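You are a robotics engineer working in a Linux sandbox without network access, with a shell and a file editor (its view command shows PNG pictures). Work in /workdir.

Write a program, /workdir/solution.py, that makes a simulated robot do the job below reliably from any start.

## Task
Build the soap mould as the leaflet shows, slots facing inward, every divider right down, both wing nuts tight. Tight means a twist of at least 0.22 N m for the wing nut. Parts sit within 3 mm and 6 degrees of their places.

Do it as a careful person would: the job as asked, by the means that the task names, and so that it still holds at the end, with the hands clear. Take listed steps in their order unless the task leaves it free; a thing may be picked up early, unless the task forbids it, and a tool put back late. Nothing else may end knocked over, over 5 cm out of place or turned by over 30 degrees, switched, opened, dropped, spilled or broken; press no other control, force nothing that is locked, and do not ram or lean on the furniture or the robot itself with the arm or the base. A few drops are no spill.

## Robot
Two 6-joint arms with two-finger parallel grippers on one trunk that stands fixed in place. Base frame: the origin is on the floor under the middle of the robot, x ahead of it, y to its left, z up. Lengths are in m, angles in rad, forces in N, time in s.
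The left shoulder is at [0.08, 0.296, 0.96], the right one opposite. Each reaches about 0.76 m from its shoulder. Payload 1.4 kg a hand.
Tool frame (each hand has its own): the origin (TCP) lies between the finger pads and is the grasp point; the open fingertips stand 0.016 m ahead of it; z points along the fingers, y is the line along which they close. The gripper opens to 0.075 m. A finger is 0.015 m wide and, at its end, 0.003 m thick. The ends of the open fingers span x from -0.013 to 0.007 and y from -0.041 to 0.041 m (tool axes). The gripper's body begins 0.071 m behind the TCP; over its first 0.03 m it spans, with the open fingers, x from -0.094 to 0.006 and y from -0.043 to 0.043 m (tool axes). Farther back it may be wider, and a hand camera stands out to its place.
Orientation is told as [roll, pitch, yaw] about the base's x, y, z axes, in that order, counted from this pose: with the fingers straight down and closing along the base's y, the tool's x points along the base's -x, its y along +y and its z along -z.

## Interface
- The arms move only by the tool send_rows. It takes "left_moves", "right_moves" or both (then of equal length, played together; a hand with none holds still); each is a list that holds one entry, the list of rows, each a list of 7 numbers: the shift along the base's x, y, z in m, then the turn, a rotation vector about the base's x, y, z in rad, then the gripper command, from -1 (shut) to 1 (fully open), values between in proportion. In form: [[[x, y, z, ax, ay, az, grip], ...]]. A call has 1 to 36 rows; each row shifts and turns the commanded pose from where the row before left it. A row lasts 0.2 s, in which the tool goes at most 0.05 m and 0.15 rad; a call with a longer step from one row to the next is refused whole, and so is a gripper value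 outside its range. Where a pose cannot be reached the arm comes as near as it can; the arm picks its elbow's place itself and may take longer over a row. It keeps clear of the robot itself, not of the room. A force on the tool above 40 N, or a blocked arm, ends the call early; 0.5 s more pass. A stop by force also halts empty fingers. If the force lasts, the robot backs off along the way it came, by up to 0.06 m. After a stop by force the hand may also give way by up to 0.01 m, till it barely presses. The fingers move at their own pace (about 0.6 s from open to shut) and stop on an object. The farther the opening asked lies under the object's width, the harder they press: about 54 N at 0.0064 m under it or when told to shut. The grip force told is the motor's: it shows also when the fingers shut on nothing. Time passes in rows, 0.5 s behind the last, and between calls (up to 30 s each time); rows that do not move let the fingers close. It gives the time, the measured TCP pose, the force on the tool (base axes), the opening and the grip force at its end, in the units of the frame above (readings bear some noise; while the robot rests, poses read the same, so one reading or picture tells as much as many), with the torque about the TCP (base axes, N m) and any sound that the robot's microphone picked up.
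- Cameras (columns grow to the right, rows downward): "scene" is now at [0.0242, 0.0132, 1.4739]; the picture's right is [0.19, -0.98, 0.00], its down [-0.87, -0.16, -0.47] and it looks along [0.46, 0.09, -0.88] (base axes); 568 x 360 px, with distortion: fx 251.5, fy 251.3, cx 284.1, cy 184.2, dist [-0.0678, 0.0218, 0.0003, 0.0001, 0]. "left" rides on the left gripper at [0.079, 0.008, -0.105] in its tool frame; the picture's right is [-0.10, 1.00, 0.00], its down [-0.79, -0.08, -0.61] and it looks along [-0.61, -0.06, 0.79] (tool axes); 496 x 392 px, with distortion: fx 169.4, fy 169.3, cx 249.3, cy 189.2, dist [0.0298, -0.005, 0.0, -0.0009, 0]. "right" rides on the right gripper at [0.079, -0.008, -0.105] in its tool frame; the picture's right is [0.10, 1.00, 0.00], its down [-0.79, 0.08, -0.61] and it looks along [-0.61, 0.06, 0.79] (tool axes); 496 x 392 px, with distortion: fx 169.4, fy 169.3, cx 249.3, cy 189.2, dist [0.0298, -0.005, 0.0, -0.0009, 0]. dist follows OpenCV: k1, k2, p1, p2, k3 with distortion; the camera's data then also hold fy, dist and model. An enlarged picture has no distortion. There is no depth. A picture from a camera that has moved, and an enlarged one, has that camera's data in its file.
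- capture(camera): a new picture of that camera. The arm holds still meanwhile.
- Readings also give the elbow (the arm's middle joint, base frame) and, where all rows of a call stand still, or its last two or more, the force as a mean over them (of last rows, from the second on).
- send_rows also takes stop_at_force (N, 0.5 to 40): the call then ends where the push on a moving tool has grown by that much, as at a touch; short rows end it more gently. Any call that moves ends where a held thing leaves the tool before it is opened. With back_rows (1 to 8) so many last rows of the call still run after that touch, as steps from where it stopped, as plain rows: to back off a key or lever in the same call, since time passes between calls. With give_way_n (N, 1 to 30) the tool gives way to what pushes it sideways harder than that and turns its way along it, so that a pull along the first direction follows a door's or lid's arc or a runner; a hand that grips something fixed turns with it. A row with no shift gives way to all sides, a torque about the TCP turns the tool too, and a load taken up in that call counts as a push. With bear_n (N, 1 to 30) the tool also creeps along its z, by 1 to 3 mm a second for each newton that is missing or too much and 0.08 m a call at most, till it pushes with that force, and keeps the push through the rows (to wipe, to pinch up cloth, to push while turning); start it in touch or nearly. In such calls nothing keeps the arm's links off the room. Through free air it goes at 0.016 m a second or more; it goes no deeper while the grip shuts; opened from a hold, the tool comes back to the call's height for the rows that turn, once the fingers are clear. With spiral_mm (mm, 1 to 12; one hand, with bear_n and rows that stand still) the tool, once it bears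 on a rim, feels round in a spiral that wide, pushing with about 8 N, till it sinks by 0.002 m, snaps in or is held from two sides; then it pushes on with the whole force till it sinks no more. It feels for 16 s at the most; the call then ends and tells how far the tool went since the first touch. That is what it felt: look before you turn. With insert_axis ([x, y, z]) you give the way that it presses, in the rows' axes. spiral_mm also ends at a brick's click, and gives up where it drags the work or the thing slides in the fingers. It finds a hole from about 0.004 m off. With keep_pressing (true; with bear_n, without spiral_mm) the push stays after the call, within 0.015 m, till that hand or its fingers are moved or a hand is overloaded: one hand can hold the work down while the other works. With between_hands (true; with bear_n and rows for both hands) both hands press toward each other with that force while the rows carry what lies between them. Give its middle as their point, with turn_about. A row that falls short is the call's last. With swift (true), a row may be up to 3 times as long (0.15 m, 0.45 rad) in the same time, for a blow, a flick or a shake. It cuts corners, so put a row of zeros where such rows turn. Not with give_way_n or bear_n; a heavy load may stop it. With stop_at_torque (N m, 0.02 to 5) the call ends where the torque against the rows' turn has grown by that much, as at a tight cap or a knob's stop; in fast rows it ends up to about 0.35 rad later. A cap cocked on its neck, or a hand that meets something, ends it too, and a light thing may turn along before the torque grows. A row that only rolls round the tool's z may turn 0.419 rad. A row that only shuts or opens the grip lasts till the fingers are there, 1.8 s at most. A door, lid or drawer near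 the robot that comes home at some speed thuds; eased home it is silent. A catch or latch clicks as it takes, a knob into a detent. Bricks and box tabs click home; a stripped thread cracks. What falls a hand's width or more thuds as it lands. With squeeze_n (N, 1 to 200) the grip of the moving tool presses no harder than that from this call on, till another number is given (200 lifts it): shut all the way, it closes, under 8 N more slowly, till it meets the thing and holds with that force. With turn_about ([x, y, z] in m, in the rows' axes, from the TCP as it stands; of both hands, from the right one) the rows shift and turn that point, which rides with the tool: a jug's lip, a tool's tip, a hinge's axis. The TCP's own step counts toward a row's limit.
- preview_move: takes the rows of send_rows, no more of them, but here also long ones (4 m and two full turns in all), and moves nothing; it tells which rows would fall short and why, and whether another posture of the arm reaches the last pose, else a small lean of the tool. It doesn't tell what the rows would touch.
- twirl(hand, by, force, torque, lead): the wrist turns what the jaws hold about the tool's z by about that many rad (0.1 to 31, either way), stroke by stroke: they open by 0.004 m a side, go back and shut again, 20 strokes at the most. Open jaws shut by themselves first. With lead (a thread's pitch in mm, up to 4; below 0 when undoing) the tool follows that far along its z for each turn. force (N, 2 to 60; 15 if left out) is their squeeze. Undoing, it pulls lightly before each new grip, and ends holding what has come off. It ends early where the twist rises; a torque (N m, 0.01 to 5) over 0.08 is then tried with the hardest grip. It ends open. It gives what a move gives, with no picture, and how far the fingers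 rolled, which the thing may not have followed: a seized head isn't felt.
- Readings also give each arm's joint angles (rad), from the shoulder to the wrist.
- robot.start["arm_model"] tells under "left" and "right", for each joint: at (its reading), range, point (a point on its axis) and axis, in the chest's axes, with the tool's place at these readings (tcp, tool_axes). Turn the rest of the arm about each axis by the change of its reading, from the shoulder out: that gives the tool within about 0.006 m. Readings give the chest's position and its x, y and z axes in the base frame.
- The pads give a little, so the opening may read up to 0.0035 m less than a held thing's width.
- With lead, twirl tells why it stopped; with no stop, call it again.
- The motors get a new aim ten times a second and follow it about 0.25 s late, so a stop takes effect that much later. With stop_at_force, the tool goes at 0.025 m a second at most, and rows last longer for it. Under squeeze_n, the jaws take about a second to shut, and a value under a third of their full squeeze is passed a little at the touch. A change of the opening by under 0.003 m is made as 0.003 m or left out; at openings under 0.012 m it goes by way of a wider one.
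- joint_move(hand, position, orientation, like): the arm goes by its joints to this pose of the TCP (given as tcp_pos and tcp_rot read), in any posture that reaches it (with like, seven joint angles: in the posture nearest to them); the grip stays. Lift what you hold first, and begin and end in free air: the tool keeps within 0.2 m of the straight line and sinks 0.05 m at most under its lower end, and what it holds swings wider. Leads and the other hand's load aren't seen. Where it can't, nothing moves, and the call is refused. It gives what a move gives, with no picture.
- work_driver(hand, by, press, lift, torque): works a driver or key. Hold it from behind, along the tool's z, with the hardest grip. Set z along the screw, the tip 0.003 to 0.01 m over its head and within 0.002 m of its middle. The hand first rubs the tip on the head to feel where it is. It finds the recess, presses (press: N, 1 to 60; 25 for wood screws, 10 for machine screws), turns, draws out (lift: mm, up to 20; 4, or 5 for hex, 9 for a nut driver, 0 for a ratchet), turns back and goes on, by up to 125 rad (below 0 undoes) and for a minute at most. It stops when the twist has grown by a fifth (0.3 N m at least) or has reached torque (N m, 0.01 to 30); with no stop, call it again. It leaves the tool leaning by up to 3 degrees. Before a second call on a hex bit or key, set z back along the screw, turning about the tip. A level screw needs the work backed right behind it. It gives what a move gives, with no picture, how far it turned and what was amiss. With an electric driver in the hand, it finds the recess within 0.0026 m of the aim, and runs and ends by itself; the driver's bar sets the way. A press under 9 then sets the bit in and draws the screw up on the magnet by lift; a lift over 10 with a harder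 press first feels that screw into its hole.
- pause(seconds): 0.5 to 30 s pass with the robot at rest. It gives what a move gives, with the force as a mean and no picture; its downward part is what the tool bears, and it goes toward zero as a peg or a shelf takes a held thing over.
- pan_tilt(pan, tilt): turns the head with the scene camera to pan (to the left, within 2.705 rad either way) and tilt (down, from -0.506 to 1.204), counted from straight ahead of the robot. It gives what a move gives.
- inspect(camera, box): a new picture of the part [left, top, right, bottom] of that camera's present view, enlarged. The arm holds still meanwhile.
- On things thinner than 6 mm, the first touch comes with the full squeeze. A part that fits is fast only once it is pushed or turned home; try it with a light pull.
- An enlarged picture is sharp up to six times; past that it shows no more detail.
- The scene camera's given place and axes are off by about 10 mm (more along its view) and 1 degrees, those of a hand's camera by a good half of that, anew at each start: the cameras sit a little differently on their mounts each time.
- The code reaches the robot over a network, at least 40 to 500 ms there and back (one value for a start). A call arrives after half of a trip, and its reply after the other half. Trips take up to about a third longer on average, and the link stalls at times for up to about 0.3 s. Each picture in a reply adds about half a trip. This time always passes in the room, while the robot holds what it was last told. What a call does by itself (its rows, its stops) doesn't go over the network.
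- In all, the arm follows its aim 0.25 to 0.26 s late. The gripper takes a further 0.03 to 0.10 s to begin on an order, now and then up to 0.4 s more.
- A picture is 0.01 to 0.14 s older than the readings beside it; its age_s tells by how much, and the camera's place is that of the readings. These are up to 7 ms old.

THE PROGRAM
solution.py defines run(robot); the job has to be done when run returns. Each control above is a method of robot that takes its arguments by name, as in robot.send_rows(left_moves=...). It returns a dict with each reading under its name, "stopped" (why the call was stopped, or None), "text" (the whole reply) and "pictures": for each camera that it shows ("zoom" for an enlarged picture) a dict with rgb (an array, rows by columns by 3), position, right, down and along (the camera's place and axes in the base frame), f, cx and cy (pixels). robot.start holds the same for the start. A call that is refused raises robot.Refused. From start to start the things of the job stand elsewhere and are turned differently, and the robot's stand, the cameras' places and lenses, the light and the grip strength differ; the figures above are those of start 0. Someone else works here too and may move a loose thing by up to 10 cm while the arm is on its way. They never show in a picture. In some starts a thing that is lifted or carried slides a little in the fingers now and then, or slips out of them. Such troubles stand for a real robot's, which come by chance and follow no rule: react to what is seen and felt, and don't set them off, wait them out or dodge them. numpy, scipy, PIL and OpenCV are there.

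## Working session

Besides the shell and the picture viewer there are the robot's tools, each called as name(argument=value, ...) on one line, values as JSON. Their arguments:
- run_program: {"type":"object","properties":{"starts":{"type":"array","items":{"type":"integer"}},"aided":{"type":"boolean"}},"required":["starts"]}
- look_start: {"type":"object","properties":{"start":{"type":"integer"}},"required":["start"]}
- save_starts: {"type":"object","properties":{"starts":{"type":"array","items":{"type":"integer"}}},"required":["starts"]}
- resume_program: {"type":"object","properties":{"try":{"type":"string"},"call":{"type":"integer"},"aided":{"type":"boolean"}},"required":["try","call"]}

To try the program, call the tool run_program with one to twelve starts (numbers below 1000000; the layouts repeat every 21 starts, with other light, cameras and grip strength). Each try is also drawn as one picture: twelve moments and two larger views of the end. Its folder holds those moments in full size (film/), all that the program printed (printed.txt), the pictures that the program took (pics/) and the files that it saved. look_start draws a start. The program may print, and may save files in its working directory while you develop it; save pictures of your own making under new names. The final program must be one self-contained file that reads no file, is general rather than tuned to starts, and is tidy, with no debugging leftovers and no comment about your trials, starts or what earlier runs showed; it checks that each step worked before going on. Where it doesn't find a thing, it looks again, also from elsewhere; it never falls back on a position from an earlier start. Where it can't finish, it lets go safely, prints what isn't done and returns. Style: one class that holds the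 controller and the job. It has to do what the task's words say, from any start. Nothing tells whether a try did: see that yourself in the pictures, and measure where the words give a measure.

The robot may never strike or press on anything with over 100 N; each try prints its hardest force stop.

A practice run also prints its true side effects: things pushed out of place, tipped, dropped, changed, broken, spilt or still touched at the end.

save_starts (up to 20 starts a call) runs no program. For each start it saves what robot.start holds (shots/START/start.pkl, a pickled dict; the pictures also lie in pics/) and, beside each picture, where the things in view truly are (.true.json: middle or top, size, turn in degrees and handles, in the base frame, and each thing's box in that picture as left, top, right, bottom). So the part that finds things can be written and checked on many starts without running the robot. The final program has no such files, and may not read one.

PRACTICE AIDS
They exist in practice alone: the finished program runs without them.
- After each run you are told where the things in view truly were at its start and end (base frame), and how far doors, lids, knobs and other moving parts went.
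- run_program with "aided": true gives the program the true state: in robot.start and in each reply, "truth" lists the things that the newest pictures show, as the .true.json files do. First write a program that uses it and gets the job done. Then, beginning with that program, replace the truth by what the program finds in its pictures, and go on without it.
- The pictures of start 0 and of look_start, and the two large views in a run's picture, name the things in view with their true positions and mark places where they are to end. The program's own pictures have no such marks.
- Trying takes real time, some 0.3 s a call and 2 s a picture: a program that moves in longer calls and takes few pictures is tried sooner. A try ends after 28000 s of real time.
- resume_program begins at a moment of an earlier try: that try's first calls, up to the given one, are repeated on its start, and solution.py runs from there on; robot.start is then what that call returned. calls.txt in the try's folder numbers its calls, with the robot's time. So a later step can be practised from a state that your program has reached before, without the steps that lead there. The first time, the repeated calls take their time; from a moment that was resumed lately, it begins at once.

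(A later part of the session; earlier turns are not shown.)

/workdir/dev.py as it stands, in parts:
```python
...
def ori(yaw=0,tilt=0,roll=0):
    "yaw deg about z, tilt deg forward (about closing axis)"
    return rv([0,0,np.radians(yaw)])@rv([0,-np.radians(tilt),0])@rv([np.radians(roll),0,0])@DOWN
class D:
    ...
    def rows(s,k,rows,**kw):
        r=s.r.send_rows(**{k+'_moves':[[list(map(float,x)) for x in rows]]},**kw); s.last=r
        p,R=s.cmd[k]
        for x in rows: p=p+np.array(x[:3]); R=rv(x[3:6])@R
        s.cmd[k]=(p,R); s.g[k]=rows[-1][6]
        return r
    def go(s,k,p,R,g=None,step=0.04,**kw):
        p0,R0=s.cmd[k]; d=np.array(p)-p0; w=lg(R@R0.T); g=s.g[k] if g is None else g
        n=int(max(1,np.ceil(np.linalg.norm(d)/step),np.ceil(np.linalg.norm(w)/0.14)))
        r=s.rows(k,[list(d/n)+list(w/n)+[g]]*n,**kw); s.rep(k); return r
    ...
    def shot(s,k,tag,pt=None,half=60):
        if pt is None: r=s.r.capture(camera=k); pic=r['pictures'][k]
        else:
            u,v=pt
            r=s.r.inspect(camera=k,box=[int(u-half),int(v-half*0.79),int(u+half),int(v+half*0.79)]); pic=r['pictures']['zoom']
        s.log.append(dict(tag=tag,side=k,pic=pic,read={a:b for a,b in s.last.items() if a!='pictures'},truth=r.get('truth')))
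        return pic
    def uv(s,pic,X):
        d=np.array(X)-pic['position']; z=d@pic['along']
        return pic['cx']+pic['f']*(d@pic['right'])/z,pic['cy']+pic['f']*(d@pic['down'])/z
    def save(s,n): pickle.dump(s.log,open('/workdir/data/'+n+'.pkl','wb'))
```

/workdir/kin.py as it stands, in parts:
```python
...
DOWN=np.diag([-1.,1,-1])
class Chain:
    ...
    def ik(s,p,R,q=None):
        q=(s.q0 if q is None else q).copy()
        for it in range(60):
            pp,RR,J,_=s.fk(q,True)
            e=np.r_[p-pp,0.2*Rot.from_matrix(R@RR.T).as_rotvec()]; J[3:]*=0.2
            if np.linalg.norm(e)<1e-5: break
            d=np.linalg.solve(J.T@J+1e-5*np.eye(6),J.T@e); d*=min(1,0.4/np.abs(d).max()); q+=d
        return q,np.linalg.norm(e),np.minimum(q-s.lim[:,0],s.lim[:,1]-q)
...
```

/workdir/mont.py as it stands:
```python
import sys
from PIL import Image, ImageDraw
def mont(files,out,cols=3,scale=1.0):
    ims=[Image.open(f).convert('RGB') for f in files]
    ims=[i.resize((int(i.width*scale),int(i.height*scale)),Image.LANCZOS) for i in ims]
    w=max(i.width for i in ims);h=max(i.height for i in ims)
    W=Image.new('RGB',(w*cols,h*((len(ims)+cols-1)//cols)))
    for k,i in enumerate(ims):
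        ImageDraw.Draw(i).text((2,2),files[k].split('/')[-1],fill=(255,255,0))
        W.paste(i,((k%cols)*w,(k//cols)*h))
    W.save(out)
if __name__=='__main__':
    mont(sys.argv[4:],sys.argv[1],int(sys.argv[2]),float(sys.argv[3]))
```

run_program(starts=[0])

```text
start 0: the program ran to its end; ended at 57 s after 66 calls; force stops 0; side effects: none; picture: runs/004_start0/film.png
truly, at the start (base frame, m): mould base middle [0.509, 0.13, 0.784], turned -90.0 degrees; long mould side middle [0.327, 0.382, 0.764], turned 92.0 degrees; short mould end middle [0.462, 0.316, 0.76], turned -31.0 degrees; clamp bar middle [0.351, 0.126, 0.748], turned 139.0 degrees; long mould side middle [0.65, 0.533, 0.764], turned 178.0 degrees; short mould end middle [0.625, 0.277, 0.76], turned -76.0 degrees; clamp bar middle [0.539, 0.411, 0.748], turned 6.0 degrees; long divider middle [0.584, -0.161, 0.764], turned -58.0 degrees; cross divider middle [0.498, -0.215, 0.773], turned -58.0 degrees; cross divider middle [0.526, -0.197, 0.773], turned -58.0 degrees; cross divider middle [0.555, -0.179, 0.773], turned -58.0 degrees; wing nut middle [0.384, 0.007, 0.747], turned 160.0 degrees; wing nut middle [0.429, -0.157, 0.747], turned -32.0 degrees; divider block middle [0.541, -0.188, 0.747], turned -58.0 degrees
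truly, at the end (base frame, m): mould base middle [0.509, 0.13, 0.784], turned -90.0 degrees; long mould side middle [0.327, 0.382, 0.764], turned 92.0 degrees; short mould end middle [0.462, 0.316, 0.76], turned -31.0 degrees; clamp bar middle [0.351, 0.126, 0.748], turned 139.0 degrees; long mould side middle [0.65, 0.533, 0.764], turned 178.0 degrees; short mould end middle [0.625, 0.277, 0.76], turned -76.0 degrees; clamp bar middle [0.539, 0.411, 0.748], turned 6.0 degrees; long divider middle [0.584, -0.161, 0.764], turned -58.0 degrees; cross divider middle [0.498, -0.215, 0.773], turned -58.0 degrees; cross divider middle [0.526, -0.197, 0.773], turned -58.0 degrees; cross divider middle [0.555, -0.179, 0.773], turned -58.0 degrees; wing nut middle [0.384, 0.007, 0.747], turned 160.0 degrees; wing nut middle [0.429, -0.157, 0.747], turned -32.0 degrees; divider block middle [0.541, -0.188, 0.747], turned -58.0 degrees; leaflet middle [0.794, 0.028, 0.873], turned -100.0 degrees
eft t 23.7 p [0.3494 0.2509 0.9205] err mm [-0.6  0.9 -2.5] deg [ 0.1  0.5 -0. ] F [-0.4, 0.8, -2.5] T [0.01, -0.07, 0.03] w 0.075 0.1 None []
ax21 left t 24.6 p [0.3492 0.2504 0.9208] err mm [-0.8  0.4 -3.2] deg [ 0.1  0.6 -0. ] F [-1.2, 1.6, -0.2] T [0.01, -0.01, 0.03] w 0.075 0.0 None []
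ax21 left t 25.5 p [0.3494 0.2504 0.9222] err mm [-0.6  0.4 -2.8] deg [ 0.1  0.6 -0. ] F [0.4, 0.6, -1.1] T [0.02, -0.03, -0.01] w 0.075 0.0 None []
ax2-1 left t 26.4 p [0.3495 0.2503 0.9221] err mm [-0.5  0.3 -1.9] deg [ 0.1  0.5 -0. ] F [-0.2, 0.4, -1.1] T [0.02, -0.01, -0.04] w 0.075 0.1 None []
ax2-1 left t 27.3 p [0.3498 0.2503 0.922 ] err mm [-0.2  0.3 -1. ] deg [ 0.1  0.5 -0. ] F [1.0, 0.4, -0.1] T [0.02, -0.02, -0.05] w 0.075 0.0 None []
ax2-1 left t 28.2 p [0.35   0.2501 0.9214] err mm [ 0.   0.1 -0.6] deg [ 0.1  0.4 -0. ] F [1.2, 0.3, 0.0] T [-0.05, 0.03, -0.02] w 0.075 0.1 None []
ax2-1 left t 29.1 p [0.3503 0.25   0.9213] err mm [0.3 0.  0.3] deg [ 0.1  0.3 -0.1] F [0.8, 1.0, 0.4] T [0.01, 0.04, -0.05] w 0.075 0.1 None []
ax2-1 left t 30.0 p [0.3503 0.2505 0.9207] err mm [0.3 0.5 0.7] deg [ 0.1  0.3 -0. ] F [1.4, -0.6, 0.6] T [0.0, 0.0, 0.0] w 0.075 0.2 None []
 left t 31.6 p [0.4193 0.2013 0.9002] err mm [-0.7  1.3  0.2] deg [ 0.1 -0.   0.4] F [-6.1, 2.2, -1.6] T [-0.04, 0.0, -0.02] w 0.075 0.1 None []
 left t 34.4 p [0.3995 0.3778 0.8415] err mm [-0.5 -2.2  1.5] deg [-0.2 -0.1 -0.1] F [-6.5, -0.8, -0.9] T [-0.01, 0.01, 0.03] w 0.075 0.0 None []
 left t 36.6 p [0.3313 0.3791 0.8297] err mm [ 1.3 -0.9 -0.3] deg [-0.2  0.2 -0.1] F [4.0, 1.0, -0.8] T [-0.01, 0.04, 0.05] w 0.075 0.0 None []
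 left t 40.0 p [0.348  0.1014 0.7997] err mm [-2.   1.4 -0.3] deg [-0.1  0.4 -0.3] F [-4.3, 3.8, 1.8] T [0.01, 0.05, -0.03] w 0.075 0.0 None []
 left t 43.2 p [0.2985 0.349  0.9493] err mm [-1.5 -1.  -0.7] deg [ 0.1 -0.  -0.1] F [-3.2, -0.4, -2.5] T [0.04, -0.01, 0.03] w 0.075 0.0 None []
 right t 45.9 p [ 0.4402 -0.1574  0.7911] err mm [ 0.2 -0.4  1.1] deg [ 0.1 -0.3 -0.1] F [-6.9, -2.2, 0.2] T [0.03, -0.04, 0.07] w 0.075 0.1 None []
 right t 48.9 p [ 0.4193 -0.1582  0.7786] err mm [-0.7 -1.2 -1.4] deg [-0.5  0.3 -0.4] F [0.0, -0.2, -0.3] T [0.01, 0.03, -0.06] w 0.075 0.1 None []
 right t 52.8 p [ 0.4199 -0.1574  0.7809] err mm [-0.1 -0.4  0.9] deg [ 0.2 -0.2  0.1] F [-5.5, -3.0, 1.1] T [0.09, 0.01, 0.07] w 0.075 0.1 None []
 right t 56.1 p [ 0.499  -0.214   0.8512] err mm [-1.   1.   1.2] deg [-0.  -0.4 -0.3] F [-9.3, -0.3, -1.1] T [-0.05, -0.1, -0.07] w 0.075 0.0 None []
```

```bash
cd /workdir; r=$(ls -d runs/* | tail -1); cut -c1-200 $r/printed.txt; ls data; python3 mont.py v/m.png 4 1 $(ls $r/pics/*.png | grep -v 000_ | head -12);  python3 mont.py v/m2.png 4 1 $(ls $r/pics/*.png | grep -v 000_ | tail -n +13)
```

```text
/workdir/runs/004_start0
 left t 1.0 p [0.351  0.2486 0.9231] err mm [ 1.  -1.4  3.1] deg [ 0.  -0.3  0.1] F [-0.3, 0.2, 2.4] T [0.01, 0.08, 0.06] w 0.075 0.0 None []
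still left t 1.9 p [0.351  0.2486 0.9232] err mm [ 1.  -1.4  3.2] deg [ 0.  -0.3  0.1] F [-0.2, -1.4, 0.5] T [0.02, 0.0, 0.03] w 0.075 0.1 None []
still left t 2.8 p [0.351  0.2486 0.9232] err mm [ 1.  -1.4  3.2] deg [ 0.  -0.3  0.1] F [0.2, 0.1, 0.7] T [0.03, -0.02, 0.04] w 0.075 0.1 None []
ax01 left t 3.7 p [0.3511 0.2486 0.9223] err mm [ 0.1 -1.4  2.3] deg [ 0.  -0.1  0.1] F [0.4, -0.8, 0.3] T [0.04, -0.02, 0.02] w 0.075 0.0 None []
ax01 left t 4.6 p [0.351  0.2495 0.9218] err mm [-1.  -0.5  1.8] deg [0.1 0.  0.1] F [-1.5, 0.0, -0.2] T [0.0, 0.03, 0.01] w 0.075 0.1 None []
ax01 left t 5.5 p [0.3513 0.2491 0.9208] err mm [-1.7 -0.9  0.8] deg [0.1 0.2 0.1] F [-2.2, 0.0, -0.6] T [0.0, 0.02, 0.04] w 0.075 0.0 None []
ax01 left t 6.4 p [0.3522 0.2492 0.92  ] err mm [-1.8 -0.8  0. ] deg [0.1 0.3 0.1] F [-2.0, -0.3, 0.0] T [0.01, 0.02, 0.0] w 0.075 0.1 None []
ax01 left t 7.3 p [0.3537 0.2491 0.9202] err mm [-1.3 -0.9  0.2] deg [0.1 0.2 0.1] F [-1.6, 0.7, -1.2] T [0.01, 0.0, 0.01] w 0.075 0.1 None []
ax0-1 left t 8.2 p [0.3537 0.2495 0.9203] err mm [-0.3 -0.5  0.3] deg [0.1 0.1 0.1] F [-0.7, -0.1, -0.7] T [0.0, -0.01, 0.0] w 0.075 0.0 None []
ax0-1 left t 9.1 p [0.3537 0.2493 0.9203] err mm [ 0.7 -0.7  0.3] deg [ 0.1  0.1 -0. ] F [0.7, -0.7, 0.5] T [0.02, -0.04, 0.02] w 0.075 0.2 None []
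ax0-1 left t 10.0 p [0.353  0.2493 0.92  ] err mm [ 1.  -0.7  0. ] deg [0.1 0.2 0.1] F [1.6, -0.6, 0.5] T [-0.02, -0.01, 0.0] w 0.075 0.1 None []
ax0-1 left t 10.9 p [0.3511 0.2485 0.9194] err mm [ 0.1 -1.5 -0.6] deg [ 0.1  0.3 -0.1] F [5.7, -0.2, 0.1] T [0.02, -0.01, -0.05] w 0.075 0.1 None []
ax0-1 left t 11.8 p [0.3509 0.2492 0.9198] err mm [ 0.9 -0.8 -0.2] deg [ 0.1  0.3 -0. ] F [1.4, -1.5, 0.0] T [-0.02, 0.02, 0.01] w 0.075 0.1 None []
ax11 left t 12.7 p [0.351  0.2497 0.9197] err mm [ 1.  -1.3 -0.3] deg [ 0.1  0.3 -0. ] F [2.5, -1.1, 0.8] T [-0.02, -0.02, -0.01] w 0.075 0.0 None []
ax11 left t 13.7 p [0.3508 0.2511 0.9198] err mm [ 0.8 -0.9 -0.2] deg [ 0.1  0.3 -0. ] F [4.1, -0.5, -0.3] T [0.01, 0.02, 0.0] w 0.075 0.1 None []
ax11 left t 14.5 p [0.3504 0.2519 0.9188] err mm [ 0.4 -1.1 -1.2] deg [0.1 0.4 0.1] F [2.0, -1.5, 0.7] T [0.01, 0.01, 0.05] w 0.075 0.1 None []
ax11 left t 15.4 p [0.3501 0.2531 0.9188] err mm [ 0.1 -0.9 -1.2] deg [0.1 0.4 0.1] F [3.2, -1.3, 0.9] T [-0.02, 0.03, 0.02] w 0.075 0.0 None []
ax11 left t 16.3 p [0.3501 0.2537 0.9188] err mm [ 0.1 -1.3 -1.2] deg [0.1 0.4 0.1] F [0.8, -1.5, -0.3] T [0.02, 0.02, 0.04] w 0.075 0.0 None []
ax1-1 left t 17.4 p [0.3501 0.2533 0.9188] err mm [ 0.1 -0.7 -1.2] deg [0.1 0.4 0.1] F [1.1, -0.7, -0.1] T [0.0, -0.03, 0.02] w 0.075 0.0 None []
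ax1-1 left t 18.2 p [0.3498 0.2527 0.9189] err mm [-0.2 -0.3 -1.1] deg [ 0.1  0.5 -0. ] F [0.5, 0.0, -0.3] T [0.04, 0.0, 0.0] w 0.075 0.1 None []
ax1-1 left t 19.1 p [0.35   0.2523 0.9187] err mm [ 0.   0.3 -1.3] deg [ 0.1  0.4 -0.1] F [0.9, 0.3, 0.2] T [-0.03, 0.02, 0.01] w 0.075 0.1 None []
ax1-1 left t 20.0 p [0.3501 0.2515 0.9188] err mm [ 0.1  0.5 -1.2] deg [ 0.1  0.4 -0. ] F [0.0, 0.1, -0.4] T [0.0, 0.02, -0.01] w 0.075 0.0 None []
ax1-1 left t 20.9 p [0.3498 0.2509 0.9188] err mm [-0.2  0.9 -1.2] deg [ 0.1  0.4 -0.1] F [0.7, 0.2, -0.6] T [0.0, 0.03, 0.03] w 0.075 0.1 None []
ax21 left t 21.9 p [0.3496 0.2502 0.9189] err mm [-0.4  0.2 -2.1] deg [ 0.1  0.4 -0.1] F [0.0, 0.2, -1.0] T [0.02, -0.01, -0.04] w 0.075 0.1 None []
ax21 left t 22.8 p [0.3496 0.2503 0.9196] err mm [-0.4  0.3 -2.4] deg [ 0.1  0.4 -0. ] F [-0.4, 1.0, -1.0] T [0.03, -0.03, -0.02] w 0.075 0.1 None []
ax21 left t 23.7 p [0.3494 0.2509 0.9205] err mm [-0.6  0.9 -2.5] deg [ 0.1  0.5 -0. ] F [-0.4, 0.8, -2.5] T [0.01, -0.07, 0.03] w 0.075 0.1 None []
ax21 left t 24.6 p [0.3492 0.2504 0.9208] err mm [-0.8  0.4 -3.2] deg [ 0.1  0.6 -0. ] F [-1.2, 1.6, -0.2] T [0.01, -0.01, 0.03] w 0.075 0.0 None []
ax21 left t 25.5 p [0.3494 0.2504 0.9222] err mm [-0.6  0.4 -2.8] deg [ 0.1  0.6 -0. ] F [0.4, 0.6, -1.1] T [0.02, -0.03, -0.01] w 0.075 0.0 None []
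ax2-1 left t 26.4 p [0.3495 0.2503 0.9221] err mm [-0.5  0.3 -1.9] deg [ 0.1  0.5 -0. ] F [-0.2, 0.4, -1.1] T [0.02, -0.01, -0.04] w 0.075 0.1 None []
ax2-1 left t 27.3 p [0.3498 0.2503 0.922 ] err mm [-0.2  0.3 -1. ] deg [ 0.1  0.5 -0. ] F [1.0, 0.4, -0.1] T [0.02, -0.02, -0.05] w 0.075 0.0 None []
ax2-1 left t 28.2 p [0.35   0.2501 0.9214] err mm [ 0.   0.1 -0.6] deg [ 0.1  0.4 -0. ] F [1.2, 0.3, 0.0] T [-0.05, 0.03, -0.02] w 0.075 0.1 None []
ax2-1 left t 29.1 p [0.3503 0.25   0.9213] err mm [0.3 0.  0.3] deg [ 0.1  0.3 -0.1] F [0.8, 1.0, 0.4] T [0.01, 0.04, -0.05] w 0.075 0.1 None []
ax2-1 left t 30.0 p [0.3503 0.2505 0.9207] err mm [0.3 0.5 0.7] deg [ 0.1  0.3 -0. ] F [1.4, -0.6, 0.6] T [0.0, 0.0, 0.0] w 0.075 0.2 None []
 left t 31.6 p [0.4193 0.2013 0.9002] err mm [-0.7  1.3  0.2] deg [ 0.1 -0.   0.4] F [-6.1, 2.2, -1.6] T [-0.04, 0.0, -0.02] w 0.075 0.1 None []
 left t 34.4 p [0.3995 0.3778 0.8415] err mm [-0.5 -2.2  1.5] deg [-0.2 -0.1 -0.1] F [-6.5, -0.8, -0.9] T [-0.01, 0.01, 0.03] w 0.075 0.0 None []
 left t 36.6 p [0.3313 0.3791 0.8297] err mm [ 1.3 -0.9 -0.3] deg [-0.2  0.2 -0.1] F [4.0, 1.0, -0.8] T [-0.01, 0.04, 0.05] w 0.075 0.0 None []
 left t 40.0 p [0.348  0.1014 0.7997] err mm [-2.   1.4 -0.3] deg [-0.1  0.4 -0.3] F [-4.3, 3.8, 1.8] T [0.01, 0.05, -0.03] w 0.075 0.0 None []
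 left t 43.2 p [0.2985 0.349  0.9493] err mm [-1.5 -1.  -0.7] deg [ 0.1 -0.  -0.1] F [-3.2, -0.4, -2.5] T [0.04, -0.01, 0.03] w 0.075 0.0 None []
 right t 45.9 p [ 0.4402 -0.1574  0.7911] err mm [ 0.2 -0.4  1.1] deg [ 0.1 -0.3 -0.1] F [-6.9, -2.2, 0.2] T [0.03, -0.04, 0.07] w 0.075 0.1 None []
 right t 48.9 p [ 0.4193 -0.1582  0.7786] err mm [-0.7 -1.2 -1.4] deg [-0.5  0.3 -0.4] F [0.0, -0.2, -0.3] T [0.01, 0.03, -0.06] w 0.075 0.1 None []
 right t 52.8 p [ 0.4199 -0.1574  0.7809] err mm [-0.1 -0.4  0.9] deg [ 0.2 -0.2  0.1] F [-5.5, -3.0, 1.1] T [0.09, 0.01, 0.07] w 0.075 0.1 None []
 right t 56.1 p [ 0.499  -0.214   0.8512] err mm [-1.   1.   1.2] deg [-0.  -0.4 -0.3] F [-9.3, -0.3, -1.1] T [-0.05, -0.1, -0.07] w 0.075 0.0 None []
p1.pkl
```

View /workdir/v/m.png

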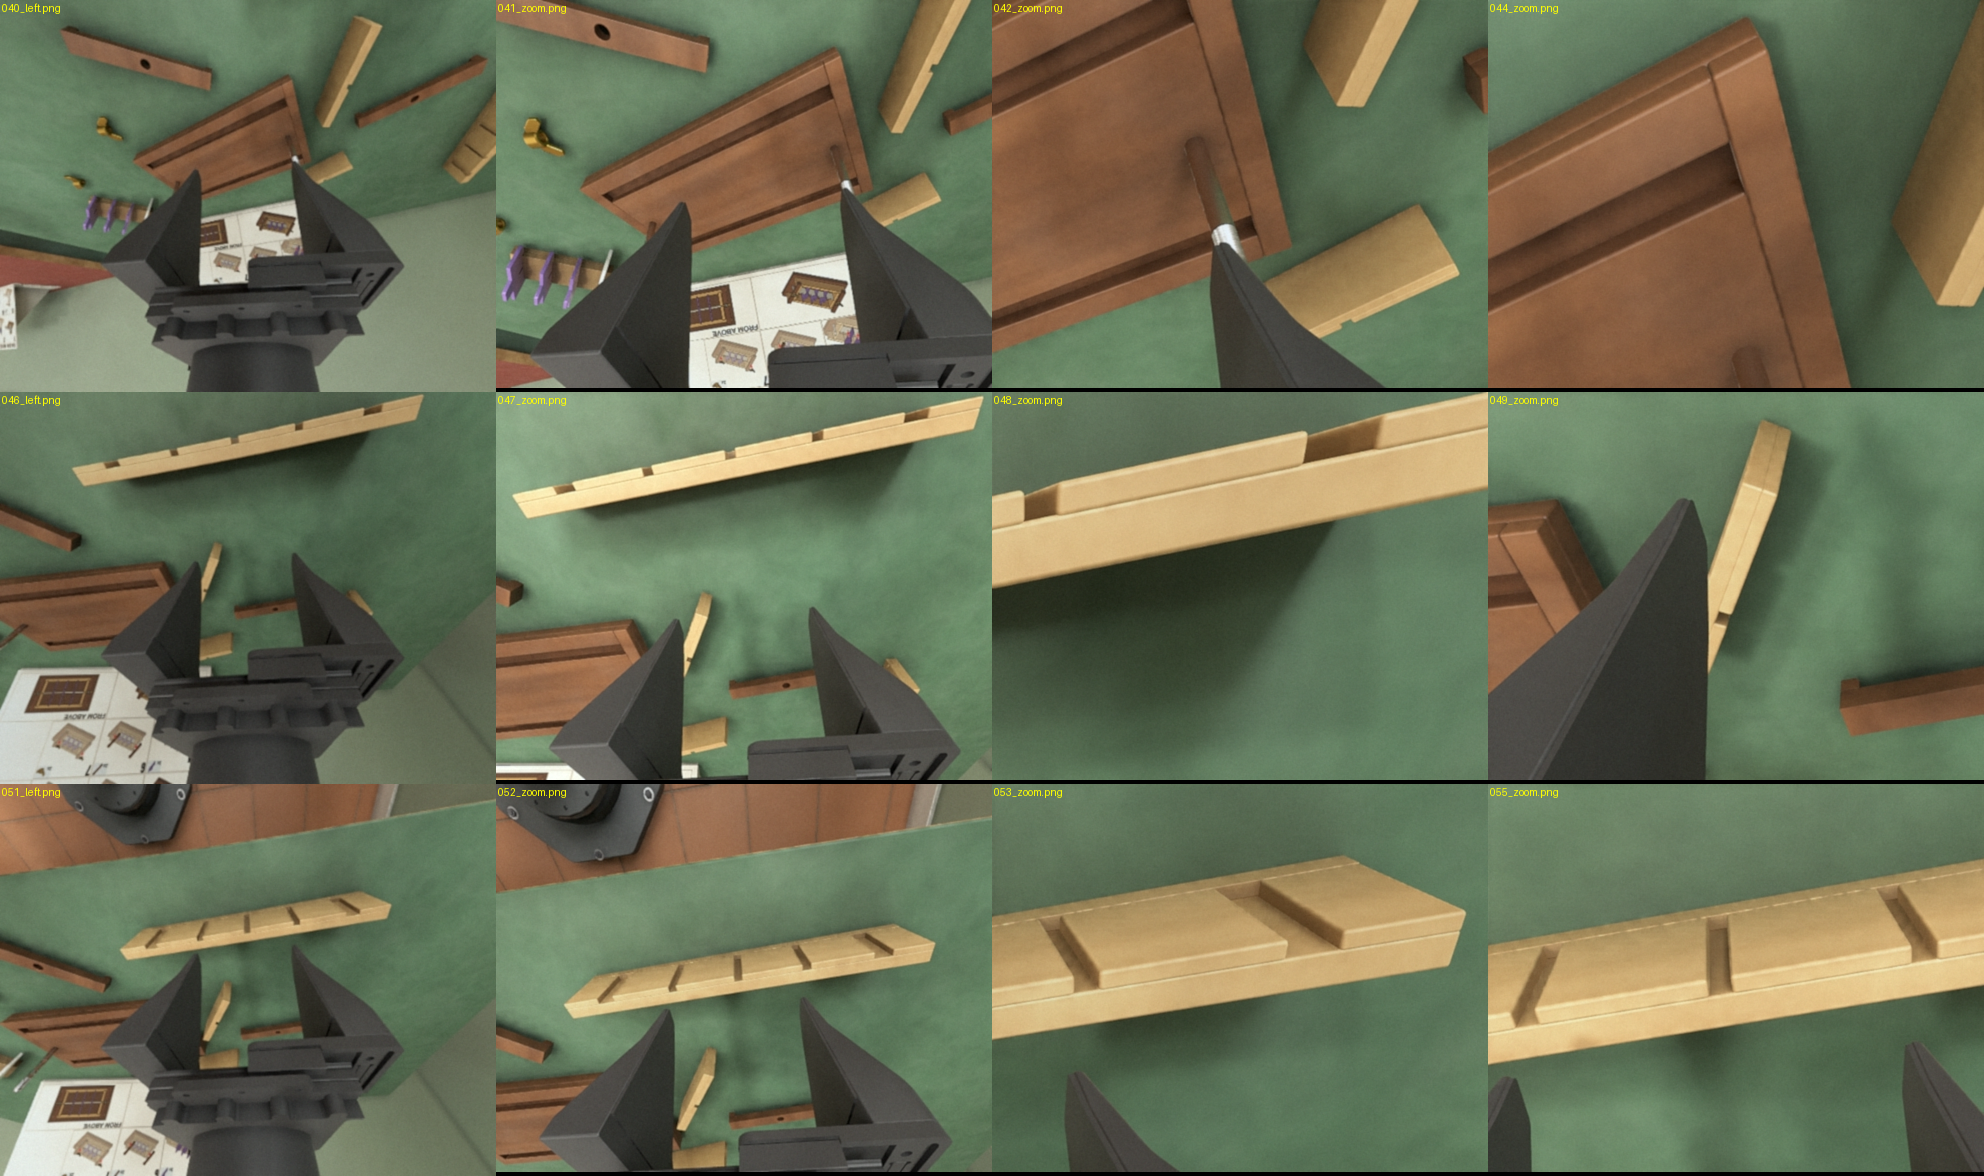

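View /workdir/v/m2.png

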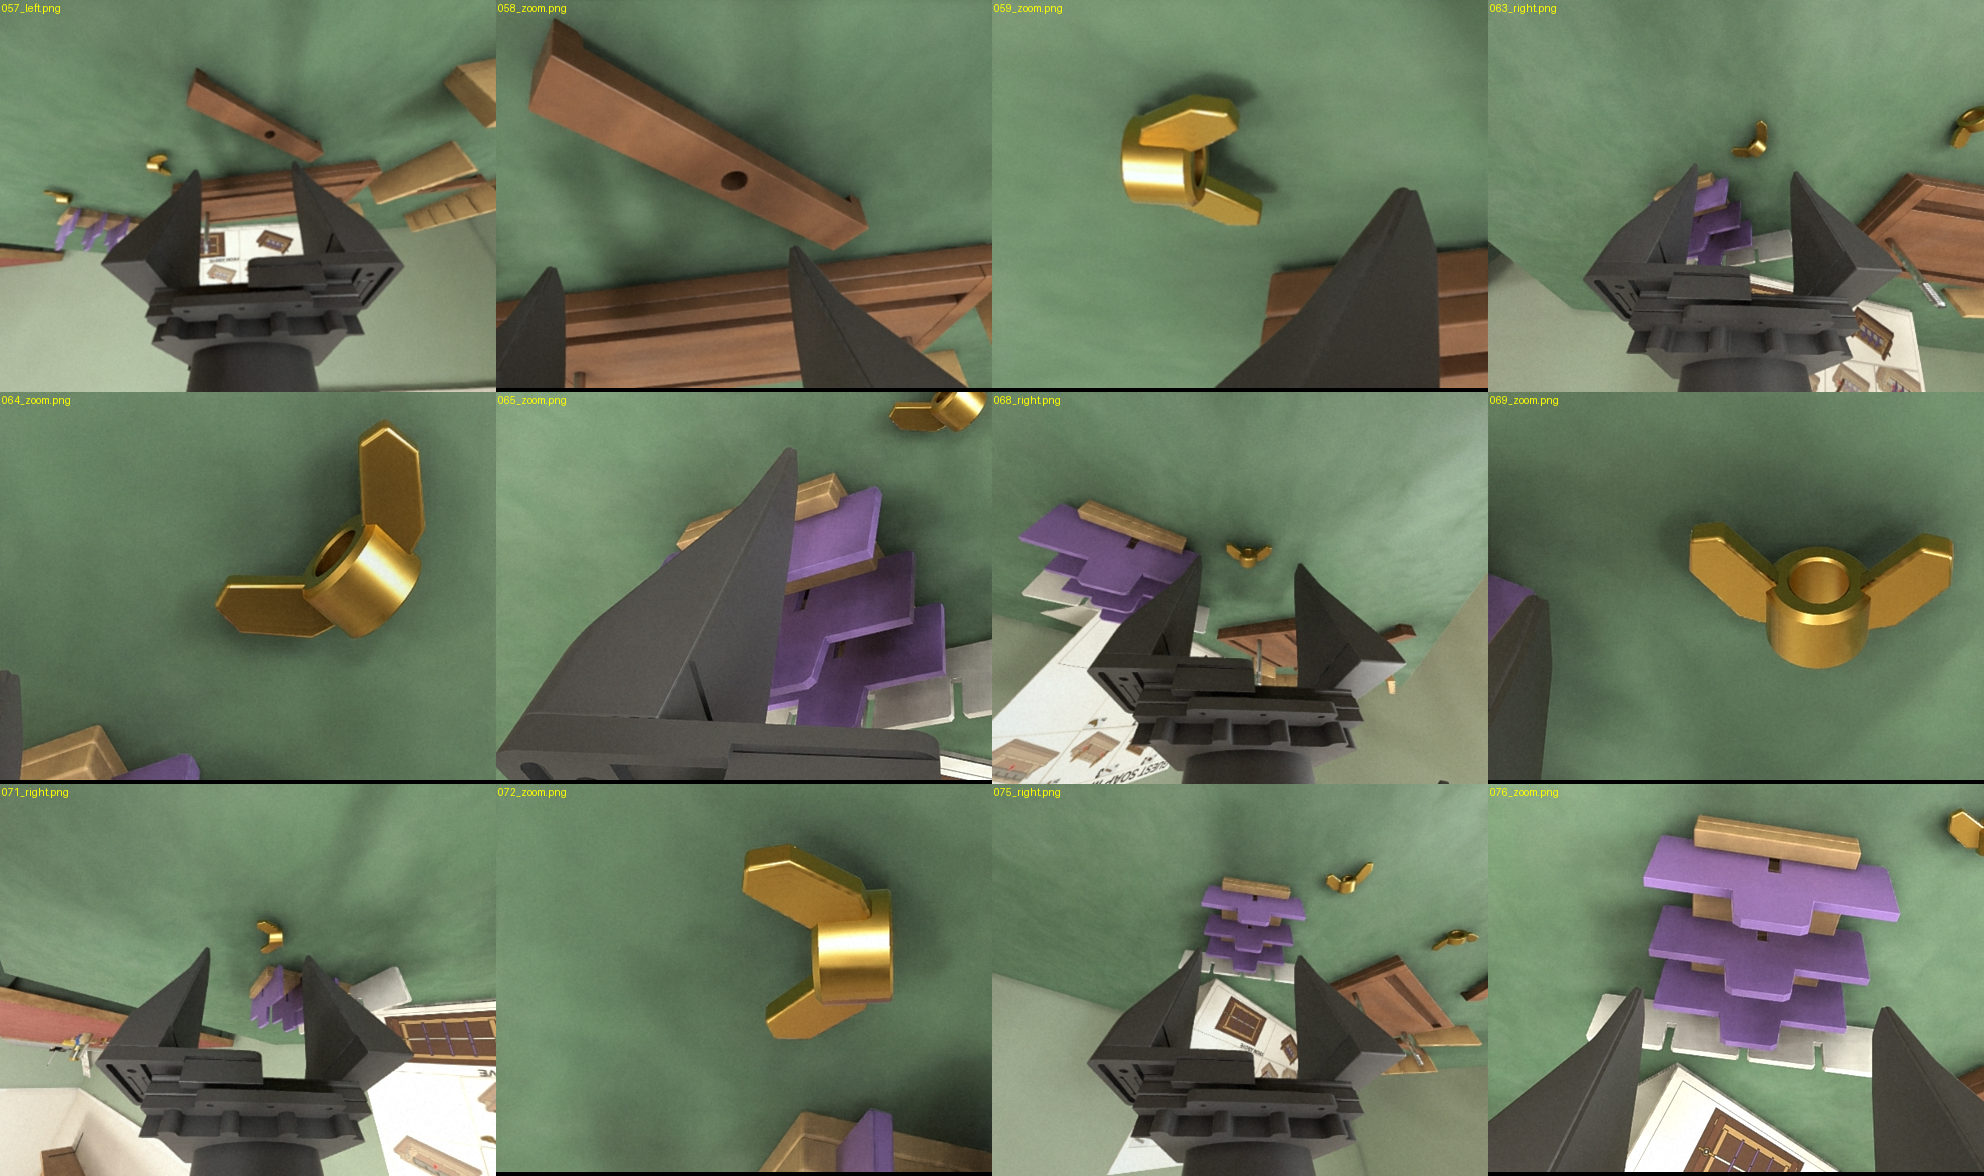

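```bash
cd /workdir
cat > solution.py <<'EOF'
import sys,os; sys.path.insert(0,'/workdir')
from dev import *
CAM={'left':np.array([0.079,0.008,-0.105]),'right':np.array([0.079,-0.008,-0.105])}
def run(robot):
    d=D(robot); d.rep=lambda *a:None
    ch={k:Chain(robot.start,k) for k in CAM}
    base=[t for t in robot.start['truth'] if t['name']=='mould base'][0]; B=np.array(base['centre']); B[2]=0.756
    rng=np.random.default_rng(1)
    d.go('left',[0.3,0.4,0.95],ori()); d.go('right',[0.3,-0.4,0.95],ori())
    for k in CAM:
        sg=1 if k=='left' else -1
        d.go(k,[0.42,0.0+sg*0.4,0.9],ori())
        for g in (1,0,-1):
            d.rows(k,[[0,0,0,0,0,0,g]]); d.shot(k,'fing',(248,200),90)
        d.rows(k,[[0,0,0,0,0,0,1]])
        n=0;q=None
        while n<12:
            R=ori(rng.uniform(-150,150),rng.uniform(0,35),rng.uniform(-20,20))
            dirn=R@np.array([-0.2,rng.uniform(-.3,.3),1]); dirn/=np.linalg.norm(dirn)
            p=B-dirn*rng.uniform(0.2,0.32)-R@CAM[k]
            q,e,m=ch[k].ik(p,R)
            if e>1e-4 or m.min()<0.1 or p[2]<0.86 or (p+R@CAM[k])[2]<0.88: continue
            try: r=robot.joint_move(hand=k,position=list(map(float,p)),orientation=list(map(float,Rot.from_matrix(R@DOWN).as_euler('xyz'))))
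            except robot.Refused as ex: print('refused',ex); continue
            d.last=r; d.cmd[k]=(p,R); n+=1
            d.shot(k,'base',(248,125),150)
            if n%4==0:
                for s_ in (1,-1):
                    d.rows(k,[[0,0.01*s_,0,0,0,0.03*s_,1]]); d.shot(k,'base',(248,125),150)
        r=robot.joint_move(hand=k,position=[0.3,sg*0.4,0.95],orientation=[0,0,0]); d.last=r; d.cmd[k]=(np.array([0.3,sg*0.4,0.95]),ori())
    # gripper seen by the other hand
    d.go('right',[0.36,-0.12,0.90],ori(0))
    d.go('left',[0.40,0.10,0.96],ori(-90,60))
    X=np.array([0.37,-0.12,0.95])
    for yaw in (0,45,90,-90):
        d.go('right',[0.36,-0.12,0.90],ori(yaw))
        pic=d.shot('left','grip'); u,v=d.uv(pic,X); d.shot('left','grip',(np.clip(u,100,396),np.clip(v,80,310)),100)
    d.save('p2_%d'%int(B[0]*1000))
EOF
```

```text
(no output)
```

run_program(starts=[0,2], aided=true)

```text
start 0: the program ran to its end; ended at 93 s after 106 calls; force stops 0; side effects: none; picture: runs/005_start0/film.png
truly, at the start (base frame, m): mould base middle [0.509, 0.13, 0.784], turned -90.0 degrees; long mould side middle [0.327, 0.382, 0.764], turned 92.0 degrees; short mould end middle [0.462, 0.316, 0.76], turned -31.0 degrees; clamp bar middle [0.351, 0.126, 0.748], turned 139.0 degrees; long mould side middle [0.65, 0.533, 0.764], turned 178.0 degrees; short mould end middle [0.625, 0.277, 0.76], turned -76.0 degrees; clamp bar middle [0.539, 0.411, 0.748], turned 6.0 degrees; long divider middle [0.584, -0.161, 0.764], turned -58.0 degrees; cross divider middle [0.498, -0.215, 0.773], turned -58.0 degrees; cross divider middle [0.526, -0.197, 0.773], turned -58.0 degrees; cross divider middle [0.555, -0.179, 0.773], turned -58.0 degrees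; wing nut middle [0.384, 0.007, 0.747], turned 160.0 degrees; wing nut middle [0.429, -0.157, 0.747], turned -32.0 degrees; divider block middle [0.541, -0.188, 0.747], turned -58.0 degrees
truly, at the end (base frame, m): mould base middle [0.509, 0.13, 0.784], turned -90.0 degrees; long mould side middle [0.327, 0.382, 0.764], turned 92.0 degrees; short mould end middle [0.462, 0.316, 0.76], turned -31.0 degrees; clamp bar middle [0.351, 0.126, 0.748], turned 139.0 degrees; long mould side middle [0.65, 0.533, 0.764], turned 178.0 degrees; clamp bar middle [0.539, 0.411, 0.748], turned 6.0 degrees; long divider middle [0.584, -0.161, 0.764], turned -58.0 degrees; cross divider middle [0.498, -0.215, 0.773], turned -58.0 degrees; cross divider middle [0.526, -0.197, 0.773], turned -58.0 degrees; cross divider middle [0.555, -0.179, 0.773], turned -58.0 degrees; wing nut middle [0.384, 0.007, 0.747], turned 160.0 degrees; wing nut middle [0.429, -0.157, 0.747], turned -32.0 degrees; divider block middle [0.541, -0.188, 0.747], turned -58.0 degrees; leaflet middle [0.794, 0.028, 0.873], turned -100.0 degrees

start 2: the program ran to its end; ended at 94 s after 106 calls; force stops 0; side effects: none; picture: runs/005_start2/film.png
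truly, at the start (base frame, m): mould base middle [0.484, 0.043, 0.784], turned -67.0 degrees; long mould side middle [0.331, 0.45, 0.764], turned -87.0 degrees; short mould end middle [0.461, 0.245, 0.76], turned 172.0 degrees; clamp bar middle [0.296, 0.04, 0.748], turned -28.0 degrees; long mould side middle [0.375, 0.37, 0.764], turned 90.0 degrees; short mould end middle [0.531, 0.402, 0.76], turned 175.0 degrees; clamp bar middle [0.483, 0.304, 0.748], turned 89.0 degrees; long divider middle [0.531, -0.248, 0.764], turned -106.0 degrees; cross divider middle [0.433, -0.22, 0.773], turned -106.0 degrees; cross divider middle [0.466, -0.229, 0.773], turned -106.0 degrees; cross divider middle [0.498, -0.238, 0.773], turned -106.0 degrees; wing nut middle [0.322, -0.099, 0.747], turned 31.0 degrees; wing nut middle [0.363, -0.262, 0.747], turned -178.0 degrees; divider block middle [0.482, -0.234, 0.747], turned -106.0 degrees
truly, at the end (base frame, m): mould base middle [0.484, 0.043, 0.784], turned -67.0 degrees; long mould side middle [0.331, 0.45, 0.764], turned -87.0 degrees; short mould end middle [0.461, 0.245, 0.76], turned 172.0 degrees; clamp bar middle [0.296, 0.04, 0.748], turned -28.0 degrees; long mould side middle [0.375, 0.37, 0.764], turned 90.0 degrees; short mould end middle [0.531, 0.402, 0.76], turned 175.0 degrees; clamp bar middle [0.483, 0.304, 0.748], turned 89.0 degrees; long divider middle [0.531, -0.248, 0.764], turned -106.0 degrees; cross divider middle [0.433, -0.22, 0.773], turned -106.0 degrees; cross divider middle [0.466, -0.229, 0.773], turned -106.0 degrees; cross divider middle [0.498, -0.238, 0.773], turned -106.0 degrees; wing nut middle [0.322, -0.099, 0.747], turned 31.0 degrees; wing nut middle [0.363, -0.262, 0.747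], turned -178.0 degrees; divider block middle [0.482, -0.234, 0.747], turned -106.0 degrees; leaflet middle [0.775, 0.123, 0.873], turned -98.0 degrees
```

```bash
cd /workdir; r=$(ls -d runs/* | tail -1); ls data; python3 mont.py v/m.png 4 0.9 $(ls $r/pics/*zoom.png | tail -4) $(ls $r/pics/*zoom.png | head -4)
```

```text
p1.pkl
p2_484.pkl
p2_509.pkl
```

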